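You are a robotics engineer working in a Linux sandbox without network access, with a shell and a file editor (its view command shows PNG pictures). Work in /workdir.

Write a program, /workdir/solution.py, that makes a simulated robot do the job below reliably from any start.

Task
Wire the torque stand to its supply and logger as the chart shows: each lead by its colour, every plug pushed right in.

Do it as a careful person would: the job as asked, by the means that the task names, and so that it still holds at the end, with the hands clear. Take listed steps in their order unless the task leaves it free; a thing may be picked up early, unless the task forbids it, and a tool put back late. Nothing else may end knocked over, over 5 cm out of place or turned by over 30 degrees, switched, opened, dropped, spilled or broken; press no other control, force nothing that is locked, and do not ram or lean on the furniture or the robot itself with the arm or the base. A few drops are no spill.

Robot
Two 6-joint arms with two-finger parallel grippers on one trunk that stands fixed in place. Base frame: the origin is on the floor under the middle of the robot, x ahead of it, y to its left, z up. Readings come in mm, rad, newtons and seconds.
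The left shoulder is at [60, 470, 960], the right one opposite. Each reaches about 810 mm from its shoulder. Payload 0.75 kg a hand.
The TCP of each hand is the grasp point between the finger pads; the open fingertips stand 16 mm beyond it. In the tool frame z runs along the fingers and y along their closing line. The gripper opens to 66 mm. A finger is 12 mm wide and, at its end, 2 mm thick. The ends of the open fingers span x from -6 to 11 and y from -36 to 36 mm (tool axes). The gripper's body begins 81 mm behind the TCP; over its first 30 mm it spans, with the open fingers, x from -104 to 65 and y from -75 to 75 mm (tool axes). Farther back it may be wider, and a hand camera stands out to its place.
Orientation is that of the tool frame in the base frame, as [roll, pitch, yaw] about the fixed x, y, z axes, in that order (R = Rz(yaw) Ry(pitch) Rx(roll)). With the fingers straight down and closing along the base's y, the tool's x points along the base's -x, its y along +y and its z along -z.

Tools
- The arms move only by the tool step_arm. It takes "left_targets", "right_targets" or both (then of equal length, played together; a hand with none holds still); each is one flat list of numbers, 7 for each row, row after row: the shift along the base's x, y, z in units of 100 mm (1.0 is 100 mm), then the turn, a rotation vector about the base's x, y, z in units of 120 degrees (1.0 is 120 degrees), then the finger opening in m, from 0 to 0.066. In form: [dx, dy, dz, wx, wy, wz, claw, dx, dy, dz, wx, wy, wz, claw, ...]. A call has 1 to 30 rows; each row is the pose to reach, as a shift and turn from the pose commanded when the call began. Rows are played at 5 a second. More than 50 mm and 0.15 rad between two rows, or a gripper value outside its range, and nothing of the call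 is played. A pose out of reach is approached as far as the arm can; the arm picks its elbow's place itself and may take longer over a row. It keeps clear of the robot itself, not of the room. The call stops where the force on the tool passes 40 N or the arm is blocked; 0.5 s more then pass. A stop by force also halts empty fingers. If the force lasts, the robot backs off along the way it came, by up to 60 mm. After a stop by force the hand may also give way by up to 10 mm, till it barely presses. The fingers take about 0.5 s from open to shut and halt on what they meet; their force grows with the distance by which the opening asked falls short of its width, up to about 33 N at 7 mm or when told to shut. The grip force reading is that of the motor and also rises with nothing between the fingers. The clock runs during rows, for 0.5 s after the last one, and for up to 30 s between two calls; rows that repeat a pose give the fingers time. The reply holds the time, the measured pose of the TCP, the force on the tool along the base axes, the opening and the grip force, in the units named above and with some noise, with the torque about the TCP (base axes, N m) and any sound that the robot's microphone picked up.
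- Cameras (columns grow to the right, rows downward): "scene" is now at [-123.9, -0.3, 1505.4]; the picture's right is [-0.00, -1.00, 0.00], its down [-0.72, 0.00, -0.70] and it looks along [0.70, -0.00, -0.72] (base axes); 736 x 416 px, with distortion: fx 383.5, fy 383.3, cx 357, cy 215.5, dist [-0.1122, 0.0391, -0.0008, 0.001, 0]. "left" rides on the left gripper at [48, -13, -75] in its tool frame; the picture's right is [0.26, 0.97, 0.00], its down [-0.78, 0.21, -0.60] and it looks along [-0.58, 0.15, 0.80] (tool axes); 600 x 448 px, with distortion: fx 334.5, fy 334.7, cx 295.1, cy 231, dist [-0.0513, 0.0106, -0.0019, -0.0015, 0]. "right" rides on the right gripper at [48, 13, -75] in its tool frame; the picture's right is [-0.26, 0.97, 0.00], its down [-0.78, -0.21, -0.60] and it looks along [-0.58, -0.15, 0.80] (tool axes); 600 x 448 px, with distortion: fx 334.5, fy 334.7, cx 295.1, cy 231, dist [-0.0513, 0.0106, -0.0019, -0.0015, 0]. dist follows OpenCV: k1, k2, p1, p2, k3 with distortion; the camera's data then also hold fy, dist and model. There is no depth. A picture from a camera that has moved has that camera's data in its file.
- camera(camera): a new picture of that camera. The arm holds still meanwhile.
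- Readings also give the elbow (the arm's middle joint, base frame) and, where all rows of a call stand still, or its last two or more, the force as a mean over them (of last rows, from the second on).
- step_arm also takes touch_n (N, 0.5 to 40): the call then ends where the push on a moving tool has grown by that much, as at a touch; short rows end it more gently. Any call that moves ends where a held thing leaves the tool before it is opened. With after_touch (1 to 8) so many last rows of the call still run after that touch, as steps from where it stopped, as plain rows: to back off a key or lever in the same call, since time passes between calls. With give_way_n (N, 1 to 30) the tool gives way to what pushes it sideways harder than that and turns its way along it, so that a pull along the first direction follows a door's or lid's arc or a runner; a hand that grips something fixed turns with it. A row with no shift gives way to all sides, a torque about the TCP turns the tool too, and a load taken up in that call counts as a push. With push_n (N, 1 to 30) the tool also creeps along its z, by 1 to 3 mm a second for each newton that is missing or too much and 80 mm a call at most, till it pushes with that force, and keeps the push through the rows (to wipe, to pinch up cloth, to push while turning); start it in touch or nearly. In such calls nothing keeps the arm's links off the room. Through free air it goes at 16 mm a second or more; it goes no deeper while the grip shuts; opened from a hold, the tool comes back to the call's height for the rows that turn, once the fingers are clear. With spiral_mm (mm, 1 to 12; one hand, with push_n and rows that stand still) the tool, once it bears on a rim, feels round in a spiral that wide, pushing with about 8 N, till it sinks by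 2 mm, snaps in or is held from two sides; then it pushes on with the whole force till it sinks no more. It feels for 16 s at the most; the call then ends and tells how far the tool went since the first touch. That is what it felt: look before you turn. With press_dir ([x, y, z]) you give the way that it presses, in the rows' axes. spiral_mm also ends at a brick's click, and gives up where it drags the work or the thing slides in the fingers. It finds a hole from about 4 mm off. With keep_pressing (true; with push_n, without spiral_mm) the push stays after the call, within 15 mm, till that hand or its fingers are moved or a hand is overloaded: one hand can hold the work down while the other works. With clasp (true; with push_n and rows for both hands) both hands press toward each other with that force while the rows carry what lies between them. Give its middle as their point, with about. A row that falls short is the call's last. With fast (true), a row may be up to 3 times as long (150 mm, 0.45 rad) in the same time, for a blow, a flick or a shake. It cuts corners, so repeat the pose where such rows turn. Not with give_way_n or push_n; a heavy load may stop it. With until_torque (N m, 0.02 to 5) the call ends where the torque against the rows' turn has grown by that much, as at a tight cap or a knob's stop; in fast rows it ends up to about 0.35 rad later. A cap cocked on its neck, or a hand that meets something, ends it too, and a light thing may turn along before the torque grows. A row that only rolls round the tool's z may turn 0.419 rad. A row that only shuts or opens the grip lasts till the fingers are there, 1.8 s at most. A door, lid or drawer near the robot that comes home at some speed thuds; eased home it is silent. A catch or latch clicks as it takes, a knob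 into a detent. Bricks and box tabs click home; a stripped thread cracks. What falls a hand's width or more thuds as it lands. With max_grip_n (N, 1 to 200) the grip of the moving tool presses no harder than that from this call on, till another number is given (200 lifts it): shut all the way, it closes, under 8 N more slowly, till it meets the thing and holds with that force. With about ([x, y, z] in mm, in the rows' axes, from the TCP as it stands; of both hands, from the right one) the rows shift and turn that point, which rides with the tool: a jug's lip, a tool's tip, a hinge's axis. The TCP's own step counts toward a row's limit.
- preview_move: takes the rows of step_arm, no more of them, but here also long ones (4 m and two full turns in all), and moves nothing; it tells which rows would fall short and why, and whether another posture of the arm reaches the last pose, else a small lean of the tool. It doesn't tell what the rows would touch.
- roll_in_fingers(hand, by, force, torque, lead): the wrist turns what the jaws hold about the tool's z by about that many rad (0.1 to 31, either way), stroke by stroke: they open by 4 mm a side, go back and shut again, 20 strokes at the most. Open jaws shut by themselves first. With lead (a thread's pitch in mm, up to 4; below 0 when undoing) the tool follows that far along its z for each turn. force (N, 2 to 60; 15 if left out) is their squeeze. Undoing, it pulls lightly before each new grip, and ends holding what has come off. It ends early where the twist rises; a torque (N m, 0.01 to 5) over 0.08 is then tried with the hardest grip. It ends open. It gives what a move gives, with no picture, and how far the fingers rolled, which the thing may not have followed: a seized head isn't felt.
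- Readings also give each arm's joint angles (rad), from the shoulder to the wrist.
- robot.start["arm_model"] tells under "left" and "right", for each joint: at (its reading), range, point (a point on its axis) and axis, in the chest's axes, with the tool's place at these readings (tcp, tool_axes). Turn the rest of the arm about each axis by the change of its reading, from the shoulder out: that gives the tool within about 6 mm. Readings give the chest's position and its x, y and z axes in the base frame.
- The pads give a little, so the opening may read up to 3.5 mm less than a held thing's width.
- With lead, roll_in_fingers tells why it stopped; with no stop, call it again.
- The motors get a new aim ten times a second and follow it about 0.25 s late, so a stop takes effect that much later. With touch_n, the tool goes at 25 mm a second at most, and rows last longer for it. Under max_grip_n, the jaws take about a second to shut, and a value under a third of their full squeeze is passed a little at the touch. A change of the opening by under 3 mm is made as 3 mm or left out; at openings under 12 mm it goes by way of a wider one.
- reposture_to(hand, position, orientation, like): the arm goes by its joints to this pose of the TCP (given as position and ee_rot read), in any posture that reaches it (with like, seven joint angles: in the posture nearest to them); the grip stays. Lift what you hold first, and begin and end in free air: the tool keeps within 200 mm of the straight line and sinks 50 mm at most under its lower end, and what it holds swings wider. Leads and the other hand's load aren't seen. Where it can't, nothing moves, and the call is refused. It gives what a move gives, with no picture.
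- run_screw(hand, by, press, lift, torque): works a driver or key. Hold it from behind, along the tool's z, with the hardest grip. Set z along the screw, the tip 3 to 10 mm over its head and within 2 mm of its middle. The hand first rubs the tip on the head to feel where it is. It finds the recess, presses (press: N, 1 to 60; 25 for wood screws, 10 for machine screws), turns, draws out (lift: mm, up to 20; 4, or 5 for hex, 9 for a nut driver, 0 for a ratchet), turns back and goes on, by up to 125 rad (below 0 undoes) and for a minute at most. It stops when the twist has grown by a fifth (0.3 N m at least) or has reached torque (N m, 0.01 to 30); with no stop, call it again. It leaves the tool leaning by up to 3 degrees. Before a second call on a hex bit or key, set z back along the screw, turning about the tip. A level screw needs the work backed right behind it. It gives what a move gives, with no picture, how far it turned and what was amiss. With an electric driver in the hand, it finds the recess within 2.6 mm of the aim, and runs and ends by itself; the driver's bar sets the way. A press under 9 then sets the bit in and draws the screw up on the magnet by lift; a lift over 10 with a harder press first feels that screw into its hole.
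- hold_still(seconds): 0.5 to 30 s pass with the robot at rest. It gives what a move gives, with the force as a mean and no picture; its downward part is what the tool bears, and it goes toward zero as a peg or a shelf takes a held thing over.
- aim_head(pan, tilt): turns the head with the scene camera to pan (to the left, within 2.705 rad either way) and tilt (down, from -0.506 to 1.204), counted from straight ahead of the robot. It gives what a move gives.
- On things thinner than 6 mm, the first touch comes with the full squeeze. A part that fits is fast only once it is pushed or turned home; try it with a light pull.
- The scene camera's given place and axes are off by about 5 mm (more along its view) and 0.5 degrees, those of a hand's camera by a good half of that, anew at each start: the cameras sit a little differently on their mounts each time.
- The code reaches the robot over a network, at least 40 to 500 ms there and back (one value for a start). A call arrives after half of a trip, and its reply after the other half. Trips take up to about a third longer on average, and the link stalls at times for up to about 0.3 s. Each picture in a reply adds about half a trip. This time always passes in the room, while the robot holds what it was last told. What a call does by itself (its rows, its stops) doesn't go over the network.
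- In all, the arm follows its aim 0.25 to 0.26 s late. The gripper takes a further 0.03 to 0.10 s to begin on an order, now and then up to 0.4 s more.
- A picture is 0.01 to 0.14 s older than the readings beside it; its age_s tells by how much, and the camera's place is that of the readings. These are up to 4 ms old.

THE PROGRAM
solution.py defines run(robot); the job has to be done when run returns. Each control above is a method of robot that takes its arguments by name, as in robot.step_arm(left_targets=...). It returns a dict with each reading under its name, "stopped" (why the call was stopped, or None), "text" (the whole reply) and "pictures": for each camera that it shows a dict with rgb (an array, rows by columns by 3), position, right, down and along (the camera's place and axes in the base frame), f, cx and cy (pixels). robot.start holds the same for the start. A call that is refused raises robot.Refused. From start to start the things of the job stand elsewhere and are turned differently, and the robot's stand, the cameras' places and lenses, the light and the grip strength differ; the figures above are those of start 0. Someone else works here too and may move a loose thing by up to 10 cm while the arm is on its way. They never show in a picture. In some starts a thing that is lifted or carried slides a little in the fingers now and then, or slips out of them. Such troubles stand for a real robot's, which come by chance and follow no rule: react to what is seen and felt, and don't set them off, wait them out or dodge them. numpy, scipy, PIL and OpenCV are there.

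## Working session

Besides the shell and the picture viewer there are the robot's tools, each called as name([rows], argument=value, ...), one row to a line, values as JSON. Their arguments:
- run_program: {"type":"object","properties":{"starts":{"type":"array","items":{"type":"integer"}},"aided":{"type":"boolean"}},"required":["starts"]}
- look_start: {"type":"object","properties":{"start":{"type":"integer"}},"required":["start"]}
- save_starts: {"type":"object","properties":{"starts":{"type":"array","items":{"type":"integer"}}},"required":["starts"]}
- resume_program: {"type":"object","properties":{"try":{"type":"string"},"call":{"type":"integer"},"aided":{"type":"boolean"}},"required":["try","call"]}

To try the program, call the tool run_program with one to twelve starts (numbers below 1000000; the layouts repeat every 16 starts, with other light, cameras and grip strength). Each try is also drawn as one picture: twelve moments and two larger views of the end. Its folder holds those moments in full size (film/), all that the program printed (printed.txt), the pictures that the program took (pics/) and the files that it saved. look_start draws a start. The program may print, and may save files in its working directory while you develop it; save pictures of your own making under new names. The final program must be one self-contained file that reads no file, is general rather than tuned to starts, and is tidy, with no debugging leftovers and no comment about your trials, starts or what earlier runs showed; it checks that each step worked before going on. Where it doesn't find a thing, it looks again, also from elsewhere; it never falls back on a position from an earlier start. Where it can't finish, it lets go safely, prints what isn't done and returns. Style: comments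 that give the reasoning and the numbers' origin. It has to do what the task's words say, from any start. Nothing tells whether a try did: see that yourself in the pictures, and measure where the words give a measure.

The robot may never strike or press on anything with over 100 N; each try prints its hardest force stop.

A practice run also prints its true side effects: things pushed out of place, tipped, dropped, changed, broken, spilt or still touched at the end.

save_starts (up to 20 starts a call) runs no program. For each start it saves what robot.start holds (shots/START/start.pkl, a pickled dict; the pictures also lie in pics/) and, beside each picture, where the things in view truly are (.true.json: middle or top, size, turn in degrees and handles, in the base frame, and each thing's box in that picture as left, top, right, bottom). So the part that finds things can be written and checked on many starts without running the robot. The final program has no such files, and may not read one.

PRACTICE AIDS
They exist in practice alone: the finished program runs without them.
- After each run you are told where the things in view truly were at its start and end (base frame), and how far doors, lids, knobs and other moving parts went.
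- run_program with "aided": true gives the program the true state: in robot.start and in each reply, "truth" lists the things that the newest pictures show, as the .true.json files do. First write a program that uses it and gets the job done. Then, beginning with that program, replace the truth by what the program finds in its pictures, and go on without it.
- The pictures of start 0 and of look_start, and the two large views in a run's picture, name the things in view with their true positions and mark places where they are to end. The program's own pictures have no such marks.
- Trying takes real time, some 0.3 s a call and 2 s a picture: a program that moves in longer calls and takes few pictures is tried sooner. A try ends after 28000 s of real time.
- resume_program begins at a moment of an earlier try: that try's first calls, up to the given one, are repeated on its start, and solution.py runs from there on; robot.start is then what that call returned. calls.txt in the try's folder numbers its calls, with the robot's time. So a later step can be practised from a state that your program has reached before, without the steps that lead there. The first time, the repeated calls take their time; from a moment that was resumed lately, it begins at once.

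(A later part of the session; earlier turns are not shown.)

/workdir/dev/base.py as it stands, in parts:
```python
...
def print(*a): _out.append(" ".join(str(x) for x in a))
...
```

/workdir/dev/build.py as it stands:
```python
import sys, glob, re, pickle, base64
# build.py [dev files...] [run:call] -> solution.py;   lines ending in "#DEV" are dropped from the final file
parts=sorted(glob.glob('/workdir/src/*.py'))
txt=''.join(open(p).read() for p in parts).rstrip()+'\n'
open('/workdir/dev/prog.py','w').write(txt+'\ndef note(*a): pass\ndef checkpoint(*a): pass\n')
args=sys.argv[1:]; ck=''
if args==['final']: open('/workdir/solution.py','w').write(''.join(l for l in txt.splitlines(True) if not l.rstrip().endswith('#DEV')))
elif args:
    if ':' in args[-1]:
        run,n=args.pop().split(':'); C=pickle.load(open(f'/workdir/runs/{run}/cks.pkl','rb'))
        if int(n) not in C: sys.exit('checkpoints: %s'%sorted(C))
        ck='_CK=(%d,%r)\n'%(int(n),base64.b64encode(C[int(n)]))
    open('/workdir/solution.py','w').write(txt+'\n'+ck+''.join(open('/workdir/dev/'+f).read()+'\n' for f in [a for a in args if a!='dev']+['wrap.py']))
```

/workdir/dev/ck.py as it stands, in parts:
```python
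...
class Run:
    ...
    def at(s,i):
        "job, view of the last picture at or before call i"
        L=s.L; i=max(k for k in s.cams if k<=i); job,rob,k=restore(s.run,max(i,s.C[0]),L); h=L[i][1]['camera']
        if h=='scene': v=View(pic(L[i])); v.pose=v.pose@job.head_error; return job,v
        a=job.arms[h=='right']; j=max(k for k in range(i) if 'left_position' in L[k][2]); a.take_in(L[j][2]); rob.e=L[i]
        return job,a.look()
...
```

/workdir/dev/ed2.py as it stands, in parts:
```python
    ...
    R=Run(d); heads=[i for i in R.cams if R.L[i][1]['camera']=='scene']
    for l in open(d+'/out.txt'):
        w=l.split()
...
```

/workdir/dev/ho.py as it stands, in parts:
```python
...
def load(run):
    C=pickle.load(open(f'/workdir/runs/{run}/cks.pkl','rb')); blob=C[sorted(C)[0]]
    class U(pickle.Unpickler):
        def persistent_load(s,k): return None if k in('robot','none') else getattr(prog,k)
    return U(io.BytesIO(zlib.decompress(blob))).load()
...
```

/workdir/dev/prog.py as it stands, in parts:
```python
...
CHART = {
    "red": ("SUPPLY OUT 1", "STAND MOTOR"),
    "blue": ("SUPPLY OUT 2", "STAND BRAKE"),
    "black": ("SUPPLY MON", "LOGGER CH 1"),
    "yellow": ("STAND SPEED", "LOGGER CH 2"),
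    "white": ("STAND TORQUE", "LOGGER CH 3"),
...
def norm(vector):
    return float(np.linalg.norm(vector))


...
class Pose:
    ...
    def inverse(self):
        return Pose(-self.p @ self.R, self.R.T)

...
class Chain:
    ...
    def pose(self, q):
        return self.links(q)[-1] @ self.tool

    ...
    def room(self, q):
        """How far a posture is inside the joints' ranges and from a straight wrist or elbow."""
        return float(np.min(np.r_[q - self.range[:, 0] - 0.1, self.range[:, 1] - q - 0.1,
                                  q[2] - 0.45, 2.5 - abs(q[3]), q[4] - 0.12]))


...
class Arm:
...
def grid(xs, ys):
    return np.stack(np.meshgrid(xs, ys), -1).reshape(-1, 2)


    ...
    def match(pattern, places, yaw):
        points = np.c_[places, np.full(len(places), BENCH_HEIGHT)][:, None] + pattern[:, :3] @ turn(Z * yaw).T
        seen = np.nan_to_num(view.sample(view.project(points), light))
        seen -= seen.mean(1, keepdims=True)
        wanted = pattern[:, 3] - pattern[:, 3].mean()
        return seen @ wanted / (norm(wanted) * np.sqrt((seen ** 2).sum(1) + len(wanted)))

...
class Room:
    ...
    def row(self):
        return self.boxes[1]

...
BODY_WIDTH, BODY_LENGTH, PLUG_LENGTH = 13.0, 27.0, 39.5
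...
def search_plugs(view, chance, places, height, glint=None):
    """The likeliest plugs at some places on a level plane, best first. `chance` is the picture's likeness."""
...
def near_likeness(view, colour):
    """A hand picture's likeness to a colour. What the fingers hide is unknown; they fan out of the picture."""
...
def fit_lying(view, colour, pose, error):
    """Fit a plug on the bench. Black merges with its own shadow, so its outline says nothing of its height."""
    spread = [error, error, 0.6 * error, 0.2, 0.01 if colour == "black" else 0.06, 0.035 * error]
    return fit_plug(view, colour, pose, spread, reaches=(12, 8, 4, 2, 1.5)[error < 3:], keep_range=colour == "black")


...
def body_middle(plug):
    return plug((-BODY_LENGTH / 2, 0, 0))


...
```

View /workdir/tmp/a.png

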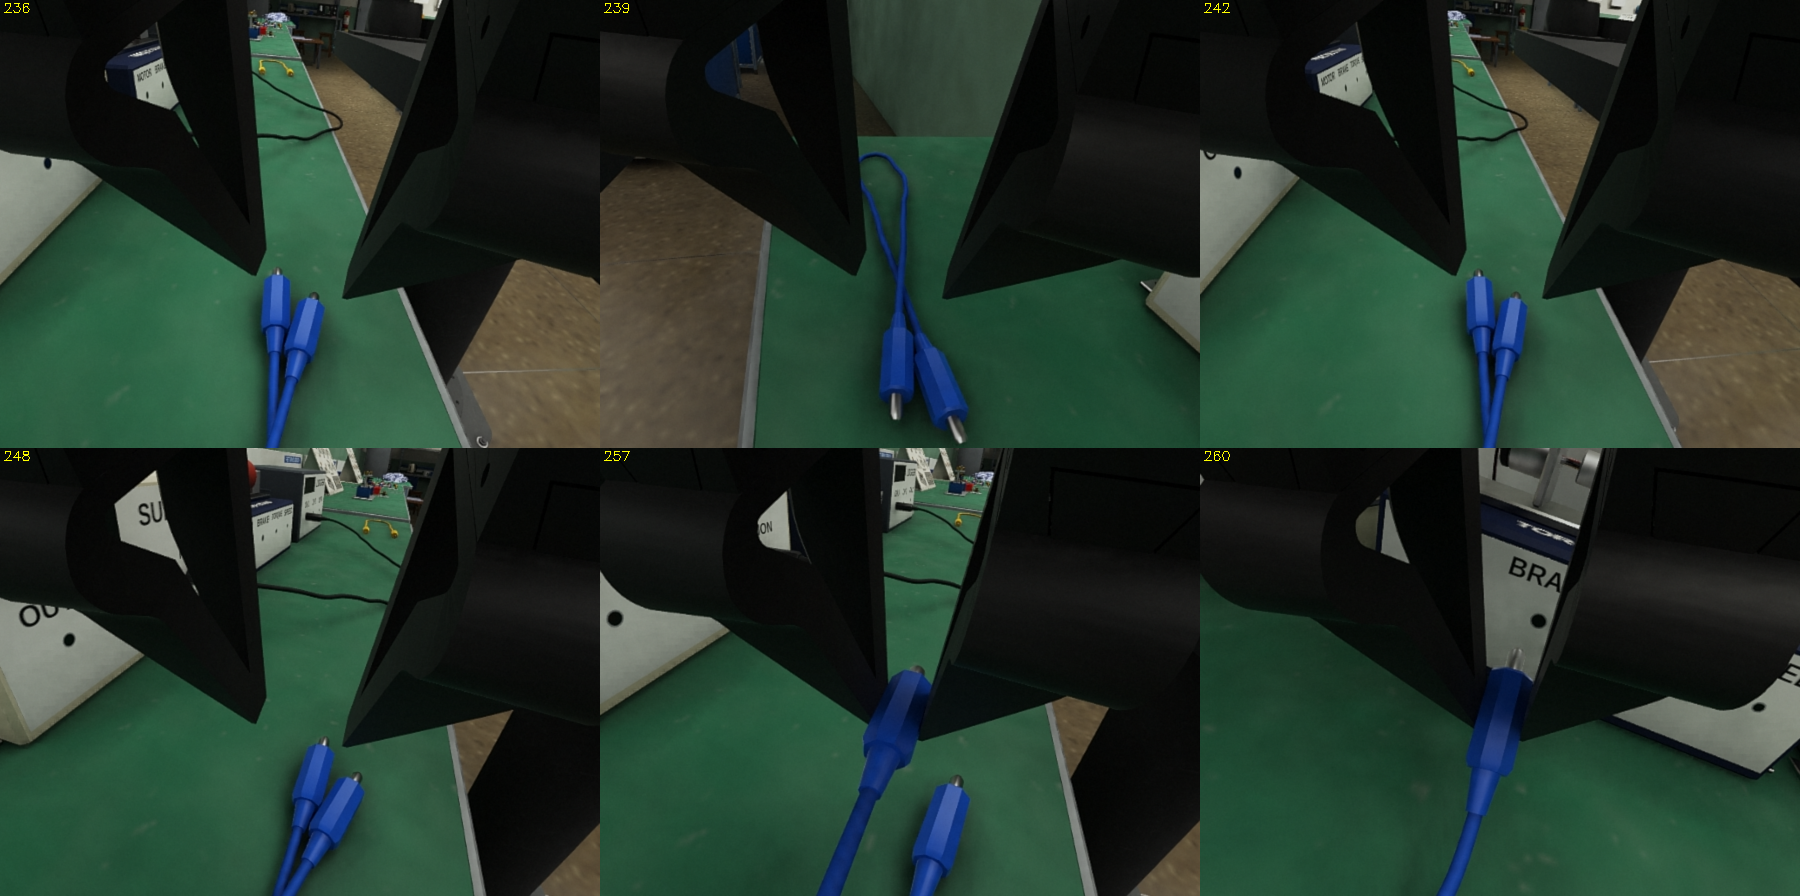

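```bash
cd /workdir; cat src/70_plugs.py; cat dev/ho.py
```

```text
# ---------------------------------------------------------------- seeing plugs

# A plug's frame lies in the middle of its body's front face, with x along the pin. The body is an
# octagon, and a cone leads from it to the cord. The sizes were fitted to close pictures.
BODY_WIDTH, BODY_LENGTH, PLUG_LENGTH = 13.0, 27.0, 39.5
CONE_RADII = (4.4, 2.8)
CORD_RADIUS = 2.0
PINS = {"red": (10.0, 2.0), "blue": (10.0, 2.0),              # length and radius
        "black": (14.0, 1.3), "yellow": (14.0, 1.3), "white": (14.0, 1.3)}


def prism(sides, *rings):
    """The corners of a body of rings (x, radius) round the x axis, with a flat side down."""
    angles = (np.arange(sides) + 0.5) * 2 * np.pi / sides
    return np.array([(x, radius * np.sin(a), radius * np.cos(a)) for x, radius in rings for a in angles])


def plug_pieces(colour):
    """Body, cone, pin and the first stretch of cord."""
    corner, (length, radius) = BODY_WIDTH / 2 / np.cos(np.pi / 8), PINS[colour]
    thinner = 0.3 * (colour == "black")         # as it looks against the mat
    return [prism(8, (0, corner), (-BODY_LENGTH, corner - thinner)),
            prism(24, (-BODY_LENGTH, CONE_RADII[0] - thinner), (-PLUG_LENGTH, CONE_RADII[1] - thinner)),
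            prism(16, (0, radius), (length - 1, radius), (length, radius - 1)),
            prism(12, (-PLUG_LENGTH, CORD_RADIUS + 0.2), (-PLUG_LENGTH - 12, CORD_RADIUS + 1))]


def finger_pieces(opening):
    """The last 36 mm of the left and the right finger in the grip frame, as fitted to their outlines."""
    finger = np.array([(-5, 0, 0), (5, 0, 0), (-5, 1.64, 0), (5, 1.64, 0),
                       (-17, 3.27, -36), (-17, 3.67, -36), (12.4, 3.67, -36), (12.4, 17.1, -36)])
    return [(finger + Y * opening / 2) * [1, side, 1] for side in (1, -1)]


def ramp(value, low, high):
    return np.clip((value - low) / (high - low), 0, 1)


def greenness(rgb):
    """How much a colour looks like the bench's mat, from 0 to 1."""
    r, g, b = np.moveaxis(rgb + 4, -1, 0)
    return ramp(g / r, 1.15, 1.35) * ramp(g / b, 1.03, 1.15)


def likeness(rgb, colour, mat):
    """How much each pixel looks like a plug of this colour, from 0 to 1; `mat` is the mat's brightness."""
    r, g, b = np.moveaxis(rgb + 6, -1, 0)
    top, least = np.maximum(np.maximum(r, g), b), np.minimum(np.minimum(r, g), b)
    if colour == "red":
        return ramp(r / np.maximum(g, b), 1.3, 2.0)
    if colour == "blue":
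        return ramp(b / r, 1.4, 2.0) * ramp(b / g, 1.05, 1.35)
    if colour == "yellow":
        return ramp(g / b, 1.6, 2.3) * ramp(r / g, 0.8, 1.0) * ramp(g / r, 0.5, 0.65)
    if colour == "white":
        return ramp(least / top, 0.6, 0.75) * ramp(top / mat, 0.6, 0.9)
    return (1 - greenness(rgb)) * ramp(least / top, 0.45, 0.6) * (1 - ramp(top / mat, 0.6, 0.9))


def mat_brightness(view):
    green = view.rgb[::4, ::4][greenness(view.rgb[::4, ::4]) > 0.9]
    return float(np.percentile(green[:, 1], 65)) if len(green) > 50 else 110.0


def inside(pixels, corners, margin):
    """Which pixels lie within `margin` of the convex hull of some corners."""
    hull = cv2.convexHull(np.float32(corners))
    return np.array([cv2.pointPolygonTest(hull, (float(x), float(y)), True) > -margin for x, y in pixels], bool)


def outline(view, pieces, used, covers=(), gap=2.0):
    """Points along the joint outline of convex pieces.

    Gives each point as weights of all the pieces' corners, and its outward normal in the picture.
    `covers` are further pieces that may hide the outline.
    """
    corners = [view.project(piece) for piece in list(pieces) + list(covers)]
    first = np.cumsum([0] + [len(piece) for piece in pieces])
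    weights, normals = [], []
    for k in used:
        a = cv2.convexHull(np.float32(corners[k]), returnPoints=False).ravel()
        b = np.roll(a, -1)
        edges = corners[k][b] - corners[k][a]
        lengths = np.linalg.norm(edges, axis=1) + 1e-9
        ends = np.cumsum(lengths)
        along = np.arange(gap / 2, ends[-1], gap)
        edge = np.searchsorted(ends, along)
        part = 1 - (ends[edge] - along) / lengths[edge]
        pixels = corners[k][a[edge]] + part[:, None] * edges[edge]
        free = np.ones(len(along), bool)
        for m, other in enumerate(corners):
            if m != k:
                free &= ~inside(pixels, other, 2.0)
        weight = np.zeros((len(along), first[-1]))
        weight[np.arange(len(along)), first[k] + a[edge]] = 1 - part
        weight[np.arange(len(along)), first[k] + b[edge]] = part
        normal = edges[edge, ::-1] * [1, -1] / lengths[edge, None]
        normal *= np.sign(((pixels - corners[k].mean(0)) * normal).sum(1))[:, None]
        weights.append(weight[free])
        normals.append(normal[free])
    return np.vstack(weights), np.vstack(normals)


def find_edges(view, pixels, normals, reach, belongs):
    """Where along each normal a thing ends, to a fraction of a pixel; nan where no such edge shows.

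    `belongs` tells of colours how much they look like the thing.
    """
    if not len(pixels):
        return np.zeros(0)
    steps = np.arange(-reach - 3, reach + 3.01, 0.5)
    profile = view.sample(pixels[:, None] + steps[:, None] * normals[:, None])
    windows = np.lib.stride_tricks.sliding_window_view(np.nan_to_num(profile), 13, axis=1)
    own, beyond = windows[..., :3].mean(-1), windows[..., -3:].mean(-1)
    # The best place is where the thing's colour ends and the colour changes fastest.
    drop = belongs(own) - belongs(beyond)
    change = np.linalg.norm(windows[..., 4] - windows[..., 8], axis=-1)
    best = (ramp(drop, 0.2, 0.6) * change * (1 - 0.3 * (steps[6:-6] / reach) ** 2)).argmax(1)
    pick = np.arange(len(pixels)), best
    contrast = own[pick] - beyond[pick]
    # A blurred edge mixes two colours: summing the thing's share over the window tells where it lies.
    share = np.einsum("ncs,nc->ns", windows[pick] - beyond[pick][..., None], contrast)
    share /= (contrast ** 2).sum(1)[:, None] + 1e-6
    offset = (share[:, 2:-2].sum(1) - 4.5) / 2
    good = ((drop[pick] > 0.35) & (np.linalg.norm(contrast, axis=1) > 14) & (np.abs(offset) < 1)
            & np.isfinite(profile).all((1, 2)))
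    return np.where(good, steps[6:-6][best] + offset, np.nan)


Fit = namedtuple("Fit", "pose share")


def fit_outline(view, pieces, used, belongs, pose, spread, covers, reaches, keep_range):
    """Refine a pose until the pieces' outline lies on the picture's edges.

    `spread` is how far the pose may be off, as three shifts and three turns in its own axes. The outline
    tells the distance only by its size, and dark things look thin; `keep_range` leaves the distance as it is.
    Gives the pose and the share of the outline that was found there.
    """
    corners, spread, values = np.vstack(pieces), np.array(spread, float), np.zeros(6)
    middle = pieces[0].mean(0)
    ray = middle - pose.inverse()(view.pose.p)
    farther = np.r_[ray, np.cross(middle, ray)] / norm(ray) * spread
    prior = np.eye(6) + keep_range * np.outer(farther, farther) / 0.1 ** 2
    for reach in reaches:
        now = pose @ nudge(values * spread)
        weights, normals = outline(view, [now(piece) for piece in pieces], used, covers)
        points = weights @ corners
        pixels = view.project(now(points))
        found = find_edges(view, pixels, normals, reach, belongs)
        ok = np.isfinite(found)
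        if ok.sum() < 12:
            return Fit(pose, 0.0)
        edges = pixels[ok] + found[ok, None] * normals[ok]

        def misses(values):
            return ((view.project((pose @ nudge(values * spread))(points[ok])) - edges) * normals[ok]).sum(1)

        for _ in range(6):
            miss = misses(values)
            J = np.array([(misses(values + step) - miss) / 1e-3 for step in np.eye(6) * 1e-3]).T
            # Neighbouring points err alike, so each counts as if it were a pixel off; far ones count less.
            weight = 1 / (1 + (miss / (0.25 * reach)) ** 2)
            values = values - np.linalg.solve((J.T * weight) @ J + prior, (J.T * weight) @ miss + prior @ values)
    share = np.sum(np.abs(misses(values)) < 0.8) / len(pixels)
    return Fit(pose @ nudge(values * spread), float(share))


def fingers_in(view):
    return [view.arm.grip(view.q)(piece) for piece in finger_pieces(view.width)]


def fit_plug(view, colour, pose, spread, held=False, reaches=(8, 4, 2, 1.5), keep_range=False):
    mat = mat_brightness(view)

    def plastic(rgb):
        return likeness(rgb, colour, mat)

    # Of a held plug, only the finger on the camera's side hides a part.
    covers = fingers_in(view)
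    if held:
        covers = [covers[int(view.arm.mount.p[1] < 0)]]
    # The pin mirrors its surroundings, so only body and cone are fitted.
    return fit_outline(view, plug_pieces(colour), (0, 1), plastic, pose, spread, covers, reaches, keep_range)


# What speaks for a plug at a place, as (x, y, weight) in its frame: its colour on body, cone and cord,
# and none of it beside and ahead. Seen at a slant the body looks wider, hence the room round it.
PLUG_PATTERN = np.array(
    [(x, y, 1 / 12) for x in (-3, -10, -17, -24) for y in (-4, 0, 4)] + [(x, 0, 0.1) for x in (-33, -40, -48)]
    + [(x, side * y, -0.09) for x, y in ((-3, 12), (-13, 12), (-24, 12), (-38, 8), (-48, 8)) for side in (1, -1)]
    + [(x, y, -0.1) for x, y in ((10, 5), (10, -5), (14, 0), (21, 0), (27, 0))])

# How each colour differs from the mat in the head's pictures, in units of the mat's green.
FAR_COLOURS = {"red": (1.6, -0.6, -0.35), "blue": (-0.12, -0.18, 1.05),
               "yellow": (2.2, 1.35, -0.15), "white": (1.9, 1.45, 1.7)}

Sighting = namedtuple("Sighting", "pose score")


def against_mat(view):
    """The mat's colour round each pixel, and how the pixel differs from that in units of its green; nan off the mat."""
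    green = np.float32(greenness(view.rgb) > 0.9)
    cover = cv2.GaussianBlur(green, (0, 0), 7)[..., None] + 1e-4
    mat = cv2.GaussianBlur(view.rgb * green[..., None], (0, 0), 7) / cover + 1
    return mat, np.where(cover > 0.15, (view.rgb - mat) / mat[..., 1:2], np.nan)


def far_likeness(view, colour):
    """The share of a plug's colour in each pixel, and of a pin's glint. From the head both mix with the mat."""
    mat, change = against_mat(view)
    shares, agreements, contrast = {}, {}, np.linalg.norm(change, axis=2) + 1e-3
    for which, difference in FAR_COLOURS.items():
        wanted = np.minimum(difference, np.maximum(235 - mat, 20) / mat[..., 1:2])      # bright things saturate
        size = np.linalg.norm(wanted, axis=2)
        shares[which] = (change * wanted).sum(2) / size ** 2
        agreements[which] = shares[which] * size / contrast
    best = np.max(list(agreements.values()), 0)
    if colour == "black":
        # A thin cord or a shadow is dark too, but keeps some of the mat's green.
        lost = 1 - (view.rgb[..., 1] - view.rgb[..., 0]) / np.maximum(mat[..., 1] - mat[..., 0], 1)
        share = (ramp(lost, 0.35, 0.9) * ramp(-change[..., 1], 0.1, 0.3) * (1 - ramp(change[..., 0], 0.15, 0.35))
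                 * (1 - ramp(change[..., 2] / contrast, 0.0, 0.3)))
    else:
        share = np.clip(shares[colour], 0, 1.1) * ramp(best, 0.8, 0.93) * (agreements[colour] == best)
    glint = ramp(np.minimum(change[..., 0], change[..., 2] + 0.1), 0.05, 0.5)
    return np.float32(share), np.float32(glint)


def search_plugs(view, chance, places, height, glint=None):
    """The likeliest plugs at some places on a level plane, best first. `chance` is the picture's likeness."""
    places = np.c_[places, np.full(len(places), height)]
    likely = view.sample(view.project(places), chance) > 0.45
    places = places[likely][::1 + likely.sum() // 2500]
    if not len(places):
        return []

    def seen(image, spots, yaw, unknown):
        spots = np.c_[np.add(spots, [BODY_LENGTH / 2, 0]), np.zeros(len(spots))] @ turn(Z * yaw).T
        return np.nan_to_num(view.sample(view.project(places[:, None] + spots), image), nan=unknown)

    yaws = np.radians(np.arange(-180, 180, 6))
    scores = np.array([seen(chance, PLUG_PATTERN[:, :2], yaw, 0.4) @ PLUG_PATTERN[:, 2] for yaw in yaws])
    if glint is not None:
        scores += [0.4 * np.maximum(seen(glint, [(8, 0), (11, 0), (9, 7), (9, -7)], yaw, 0) @ [0.5, 0.5, -0.5, -0.5], 0)
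                   for yaw in yaws]
    score, yaw, found = scores.max(0), yaws[scores.argmax(0)], []
    while len(found) < 5 and score.max() > 0.3:
        i = score.argmax()
        found.append(Sighting(flat_pose(*places[i], yaw[i]) @ Pose((BODY_LENGTH / 2, 0, 0)), float(score[i])))
        score[block_distance(found[-1].pose.inverse()(places), (-40, 0, 0), (5, 0, 0)) < 12] = 0
    return found


# The mat from the bench's front edge to the panels, and what the boxes don't hide from the head at their sides.
STRIP = grid(np.arange(-BENCH_FRONT, 190, 2.0), np.arange(15 - BENCH_SIDE, BENCH_SIDE - 15, 2.0))
STRIP = STRIP[STRIP[:, 0] < np.maximum(-12, 1.2 * (np.abs(STRIP[:, 1]) - 372))]


def plugs_from_head(view, colour, room):
    """The plugs of a colour that lie on the mat."""
    chance, glint = far_likeness(view, colour)
    for name in CHART[colour]:
        if name in room.filled:
            corners = view.project(room.socket(name)(np.vstack(plug_pieces(colour))))
            cv2.fillConvexPoly(chance, np.int32(cv2.convexHull(np.float32(corners)) + 0.5), 0.0)
    places = room.row(np.c_[STRIP, np.zeros(len(STRIP))])
    if colour == "black":
        # The robot's base plate is as dark as this plug, and may hide the bench's edge.
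        eye = view.pose.p
        places = places[eye[0] + (places[:, 0] - eye[0]) * (eye[2] - PLATE_TOP) / (eye[2] - room.bench) > PLATE_FRONT]
    return search_plugs(view, chance, places[:, :2], room.bench + BODY_WIDTH / 2, glint if colour == "black" else None)


def near_likeness(view, colour):
    """A hand picture's likeness to a colour. What the fingers hide is unknown; they fan out of the picture."""
    chance = np.float32(likeness(view.rgb, colour, mat_brightness(view)))
    for piece in fingers_in(view):
        corners = view.project(piece)
        cv2.fillConvexPoly(chance, np.int32(cv2.convexHull(np.float32(
            np.vstack([corners, 4 * corners[4:] - 3 * corners[:4].mean(0)])))), np.nan)
    return chance


def fit_lying(view, colour, pose, error):
    """Fit a plug on the bench. Black merges with its own shadow, so its outline says nothing of its height."""
    spread = [error, error, 0.6 * error, 0.2, 0.01 if colour == "black" else 0.06, 0.035 * error]
    return fit_plug(view, colour, pose, spread, reaches=(12, 8, 4, 2, 1.5)[error < 3:], keep_range=colour == "black")


def plug_from_hand(view, colour, near, radius, bench):
    """The pose of the plug nearest to a place, or None if there is none within some distance."""
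    places = grid(*[np.arange(-radius, radius + 1, 1.75)] * 2)
    places = places[np.linalg.norm(places, axis=1) <= radius] + near[:2]
    found = []
    for seen in search_plugs(view, near_likeness(view, colour), places, bench + BODY_WIDTH / 2)[:3]:
        fit = fit_lying(view, colour, seen.pose, 4)
        if seen.score > 0.55 and fit.share > 0.15 and seen.score + fit.share > 1.15:
            found.append(lying(fit.pose, view, bench))
    return min(found, key=lambda plug: norm(body_middle(plug)[:2] - near[:2]), default=None)


def body_middle(plug):
    return plug((-BODY_LENGTH / 2, 0, 0))


def lying(plug, view, bench):
    """A fitted plug, level and at the bench's distance; only one that is clearly higher lies on a cord."""
    middle, height = body_middle(plug), bench + BODY_WIDTH / 2
    if middle[2] < height + 1.8:
        middle = middle + (middle - view.pose.p) * (height - middle[2]) / (middle[2] - view.pose.p[2])
    return flat_pose(*middle, plug.yaw) @ Pose((BODY_LENGTH / 2, 0, 0))
from ck import *
import zlib,io,pickle,glob
import prog
from prog import *
def load(run):
    C=pickle.load(open(f'/workdir/runs/{run}/cks.pkl','rb')); blob=C[sorted(C)[0]]
    class U(pickle.Unpickler):
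        def persistent_load(s,k): return None if k in('robot','none') else getattr(prog,k)
    return U(io.BytesIO(zlib.decompress(blob))).load()
if __name__=='__main__':
  for r in sorted(glob.glob('/workdir/runs/03[78]*'))[:16]:
    job=load(r.split('/')[-1]); room=job.room; out=[]
    for arm in job.arms:
        q0=arm.joints_for(room.row @ Pose((-130, 400 * arm.side, 250), hand_axes(0.38)))
        for y in (27,200,400):
            q=arm.joints_beside(q0,-arm.side*room.row.R[:,1]*(400-y)-100*Z)
            if q is None: out.append('none'); continue
            while arm.grip(q).p[2]<room.bench+700 and (n:=arm.joints_beside(q,15*Z)) is not None: q=n
            out.append('%d/%.1f'%(arm.grip(q).p[2]-room.bench,arm.grip(q).R[2,2]))
    print(r[-8:],room.row.p.round(),*out)
```

```bash
cd /workdir; cat dev/ck.py; cat > dev/x.py <<'E'
from ho import *
import sys,re
run='049_start177'
job=load(run); room=job.room
E
grep -n "def " dev/ck.py; ls dev
```

```text
from off import *
import io,zlib,types
def restore(run,n,L):
    C=pickle.load(open(run+'/cks.pkl','rb')); k=max(k for k in C if k<=n); rob=Fake(L[0][2])
    class U(pickle.Unpickler):
        def persistent_load(s,key): return rob if key=='robot' else None if key=='none' else getattr(prog,key)
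    return U(io.BytesIO(zlib.decompress(C[k]))).load(),rob,k
class Run:
    "a run with the job state of its checkpoints"
    def __init__(s,run):
        s.run=run=run if run.startswith('runs') else 'runs/'+run; s.L=load(run); s.C=sorted(pickle.load(open(run+'/cks.pkl','rb')))
        s.cams=[i for i,e in enumerate(s.L) if e[0]=='camera']
    def at(s,i):
        "job, view of the last picture at or before call i"
        L=s.L; i=max(k for k in s.cams if k<=i); job,rob,k=restore(s.run,max(i,s.C[0]),L); h=L[i][1]['camera']
        if h=='scene': v=View(pic(L[i])); v.pose=v.pose@job.head_error; return job,v
        a=job.arms[h=='right']; j=max(k for k in range(i) if 'left_position' in L[k][2]); a.take_in(L[j][2]); rob.e=L[i]
        return job,a.look()
def gam(v,g=0.55):
    w=types.SimpleNamespace(**v.__dict__); w.rgb=255*(v.rgb/255)**g; return w
3:def restore(run,n,L):
6:        def persistent_load(s,key): return rob if key=='robot' else None if key=='none' else getattr(prog,key)
10:    def __init__(s,run):
13:    def at(s,i):
19:def gam(v,g=0.55):
a.py
b1.py
b2.py
b3.py
b4.py
b5.py
base.py
blk.py
build.py
c1.py
c2.py
c3.py
c4.py
c5.py
c6.py
c7.py
c8.py
c9.py
cam.py
ck.py
e1.py
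e2.py
e3.py
e4.py
e5.py
e6.py
e7.py
e8.py
ed.py
ed2.py
ev.py
f1.py
forces.py
g1.py
g2.py
gaps.py
h1.py
heads.py
ho.py
ho2.py
ho3.py
id1.py
id2.py
id3.py
id4.py
id5.py
id6.py
id7.py
k1.py
k2.py
kin.py
lat.py
lg.py
mont.py
off.py
pa.py
pair.py
plot.py
prog.py
replay.py
sc.py
show.sh
sil.py
slids.py
sm.sh
snaps.py
st.py
steps.py
t1.py
t10.py
t11.py
t12.py
t13.py
t14.py
t15.py
t16.py
t17.py
t18.py
t19.py
t2.py
t20.py
t21.py
t22.py
t23.py
t24.py
t25.py
t26.py
t27.py
t28.py
t29.py
t3.py
t30.py
t4.py
t5.py
t6.py
t7.py
t8.py
t9.py
u1.py
u2.py
u3.py
u4.py
u5.py
u6.py
unused.py
v.py
wrap.py
x.py
x1.py
x2.py
x3.py
x4.py
xc.py
```

```bash
cd /workdir; python3 dev/build.py; cat dev/off.py | head -40; cat > dev/x.py <<'E'
from ck import *
from prog import *
R=Run('049_start177')
for n in (236,239,242):
    job,view=R.at(n); room=job.room; near=room.row((-151,352,6.5))
    places = grid(*[np.arange(-30, 31, 1.75)] * 2); places = places[np.linalg.norm(places, axis=1) <= 30] + near[:2]
    for seen in search_plugs(view, near_likeness(view, 'blue'), places, room.bench + BODY_WIDTH / 2):
        fit=fit_lying(view,'blue',seen.pose,4)
        print(n,room.row.inverse()(body_middle(seen.pose)).round(),np.degrees(seen.pose.yaw).round(),round(seen.score,2),round(fit.share,2))
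E
PYTHONPATH=$PYTHONPATH:dev python3 dev/x.py
```

```text
import sys,os; sys.path.insert(0,'/workdir/dev')
from replay import *
import prog; from prog import *
np.set_printoptions(precision=2,suppress=True,linewidth=220)
class Fake:
    def __init__(s,st): s.start=st
    def camera(s,camera): return {'pictures':{camera:pic(s.e)}}
def session(run,ncal=11,fresh=False):
    "calibrates offline; returns arms, cal, L and a function giving the view of call i"
    L=load(run); rob=Fake(L[0][2]); A={h:Arm(rob,h) for h in ('left','right')}
    def view(i):
        h=L[i][1]['camera']
        if h=='scene': return View(pic(L[i]))
        j=max(k for k in range(i) if 'left_position' in L[k][2]); A[h].take_in(L[j][2]); rob.e=L[i]; return A[h].look()
    cams=[i for i,e in enumerate(L) if e[0]=='camera']; f=run+'/cal.pkl'
    if os.path.exists(f) and not fresh:
        boxes,values=pickle.load(open(f,'rb')); cal=Calibration(list(A.values()),Pose(*boxes)); cal.values=values
        arms,cal.room.boxes=cal.unpack(values)
        for a,(z,m) in arms.items(): a.zero,a.mount=z,m
    else:
        cal=Calibration(list(A.values()),find_row(view(cams[0])))
        for h in A:
            g=0
            for i in cams:
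                if L[i][1]['camera']==h and g<ncal and 'target' not in L[i][2]: g+=bool(cal.add(view(i),45 if g<2 else 20))
        pickle.dump(((cal.first_row.p,cal.first_row.R),cal.values),open(f,'wb'))
    return A,cal,L,view
def true_pose(t): return flat_pose(*t['centre'],np.radians(t['yaw']+(-90 if t['name'][:3] in ('red','blu') else 90)))
def crop(v,c,r,z,polys=(),dots=(),gain=1.):
    x,y=int(c[0])-r,int(c[1])-r; M=np.array([[z,0,-z*x+(z-1)/2],[0,z,-z*y+(z-1)/2]],float)
    im=cv2.warpAffine(np.clip(v.rgb[...,::-1]*gain,0,255).astype(np.uint8),M,(int(2*r*z),int(2*r*z)),flags=cv2.INTER_CUBIC)
    for p in polys: cv2.polylines(im,[np.int32((cv2.convexHull(np.float32(p))[:,0]@M[:,:2].T+M[:,2])*16)],True,(255,0,255),1,16,4)
    for p in dots: cv2.circle(im,tuple(np.int32((M[:,:2]@p+M[:,2])*16)),16,(0,255,255),-1,16,4)
    return im[::-1,::-1].copy() if hasattr(v,'arm') else im
def sheet(ims,cols,f='/workdir/tmp/a.png'):
    ims=list(ims); ims+=[ims[0]*0]*(-len(ims)%cols); cv2.imwrite(f,np.vstack([np.hstack(ims[i:i+cols]) for i in range(0,len(ims),cols)]))
236 [-143.  361.    6.] 60.0 1.07 0.24
236 [-141.  326.    6.] -96.0 1.03 0.79
236 [-155.  364.    6.] 168.0 0.42 0.0
239 [-151.  357.    6.] -114.0 1.1 0.67
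239 [-141.  341.    6.] -90.0 0.95 0.7
242 [-148.  350.    6.] -102.0 1.05 0.76
242 [-141.  326.    6.] -96.0 1.03 0.78
242 [-163.  336.    6.] -180.0 0.42 0.09
```

```bash
cd /workdir; cat > dev/x.py <<'E'
from ck import *
from prog import *
import glob,re
out={}
for d in sorted(glob.glob('runs/049_*')+glob.glob('runs/044_*')):
    R=Run(d); cur=None
    for l in open(d+'/out.txt'):
        w=l.split()
        if len(w)>2 and w[1]=='==' and w[2] in CHART:
            cur=(w[2],[float(x) for x in l[l.rindex('[')+1:l.rindex(']')].split()])
        elif len(w)>1 and w[1]=='hover' and cur:
            n=int(w[0][1:-1]); job,view=R.at(n); room=job.room; c=cur[0]; near=room.row(cur[1]); cur=None
            places = grid(*[np.arange(-30, 31, 1.75)] * 2); places = places[np.linalg.norm(places, axis=1) <= 30] + near[:2]
            for seen in search_plugs(view, near_likeness(view, c), places, room.bench + BODY_WIDTH / 2)[:3]:
                fit=fit_lying(view,c,seen.pose,4)
                if seen.score > 0.55 and fit.share > 0.15 and seen.score + fit.share > 1.15:
                    out.setdefault(c,[]).append((round(fit.share,2),round(seen.score,2),d[-3:],n,round(norm(body_middle(seen.pose)-near))))
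for c in out: print(c,len(out[c]),sorted(out[c])[:9])
E
time PYTHONPATH=$PYTHONPATH:dev python3 dev/x.py
```

```text
black 69 [(0.24, 1.3, '167', 190, 6), (0.4, 1.3, '183', 204, 4), (0.47, 1.21, '164', 214, 9), (0.48, 1.1, '168', 168, 8), (0.48, 1.26, '168', 125, 3), (0.49, 1.3, '165', 125, 4), (0.51, 1.3, '180', 227, 7), (0.53, 1.3, '181', 137, 6), (0.54, 1.3, '171', 149, 4)]
blue 58 [(0.24, 1.07, '177', 236, 12), (0.66, 0.57, '175', 222, 26), (0.78, 1.03, '177', 248, 15), (0.79, 1.03, '177', 236, 28), (0.79, 1.05, '177', 248, 17), (0.97, 1.3, '173', 224, 8), (0.98, 1.3, '161', 215, 29), (0.98, 1.3, '166', 270, 9), (0.98, 1.3, '172', 282, 7)]
yellow 57 [(0.7, 1.04, '164', 401, 29), (0.75, 1.12, '164', 333, 23), (0.77, 1.12, '164', 333, 4), (0.78, 1.26, '164', 401, 8), (0.8, 1.21, '164', 350, 4), (0.8, 1.21, '164', 367, 2), (0.82, 1.21, '164', 384, 5), (0.84, 1.04, '164', 384, 27), (0.84, 1.21, '164', 367, 27)]
red 60 [(0.32, 0.99, '181', 424, 30), (0.6, 0.58, '176', 435, 26), (0.74, 1.12, '182', 506, 30), (0.91, 1.03, '162', 486, 29), (0.92, 1.25, '163', 423, 26), (0.93, 1.29, '175', 415, 23), (0.93, 1.3, '178', 456, 16), (0.96, 1.21, '163', 423, 11), (0.96, 1.3, '162', 528, 9)]
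white 52 [(0.94, 1.3, '176', 597, 9), (0.96, 1.29, '171', 649, 7), (0.96, 1.3, '166', 512, 7), (0.96, 1.3, '180', 608, 9), (0.97, 1.29, '183', 568, 5), (0.97, 1.3, '163', 580, 7), (0.97, 1.3, '167', 550, 7), (0.97, 1.3, '174', 576, 5), (0.97, 1.3, '181', 569, 9)]
real	0m17.739s
user	0m17.278s
sys	0m0.577s
```

```bash
cd /workdir; cat > dev/land.py <<'E'
import glob,sys,re,numpy as np
out={}
for r in sys.argv[1:]:
  for d in sorted(glob.glob(f'/workdir/runs/{r}_*')):
    first={}
    for l in open(d+'/out.txt'):
        m=re.match(r'\[(\d+)\]   (\w+) \[(.*?)\] (-?\d+)',l)
        if m and m[2]!='black':
            if first.setdefault(m[2],(m[1],[]))[0]==m[1]: first[m[2]][1].append([float(x) for x in m[3].split()])
    for c,(n,p) in first.items():
        p=np.array(p); out.setdefault(c,[]).append((p[:,0].min(),p[:,0].max(),np.linalg.norm(p[0]-p[-1]),np.abs(p[:,1]).mean()))
for c,v in out.items():
    v=np.array(v); print(c,'front',np.sort(v[:,0]).astype(int),'rear',np.sort(v[:,1]).astype(int),'apart',np.sort(v[:,2]).astype(int),'y',np.sort(v[:,3]).astype(int),sep='\n  ')
E
python3 dev/land.py 049 | paste - - - - - - - - - | sed 's/\t */ /g'
```

```text
blue front [-171 -161 -157 -157 -151 -149 -143 -139 -137 -133 -129 -123] rear [-135 -123 -117 -107 -105  -87  -83  -83  -83  -83  -81  -81] apart [20 42 48 49 50 52 52 52 54 56 56 66] y [340 341 341 342 342 342 344 346 346 347 348 352]
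yellow front [-181 -179 -179 -169 -159 -159 -153 -151 -147 -143 -141 -129] rear [-123 -123 -113 -111 -109 -105  -97  -97  -89  -89  -87  -85] apart [40 40 45 50 56 58 59 60 62 62 64 68] y [359 362 363 364 364 365 366 366 366 366 367 368]
red front [-173 -171 -169 -165 -163 -159 -147 -131 -125 -125 -121 -119] rear [-141 -135 -135 -113 -109 -103  -97  -95  -91  -83  -81  -75] apart [22 24 34 34 36 36 38 50 52 56 66 76] y [341 343 349 350 350 351 351 353 353 354 358 362]
white front [-171 -169 -167 -167 -167 -165 -165 -165 -163 -163 -161 -161] rear [-133 -125 -125 -121 -117 -115 -111 -111 -111 -101  -97  -93] apart [36 37 42 43 46 52 54 56 56 65 71 72] y [347 349 352 352 354 354 355 355 357 357 358 362]
```

```bash
cd /workdir; python3 dev/build.py dev && python3 -c "import ast;ast.parse(open('solution.py').read())"
```

```text
(no output)
```

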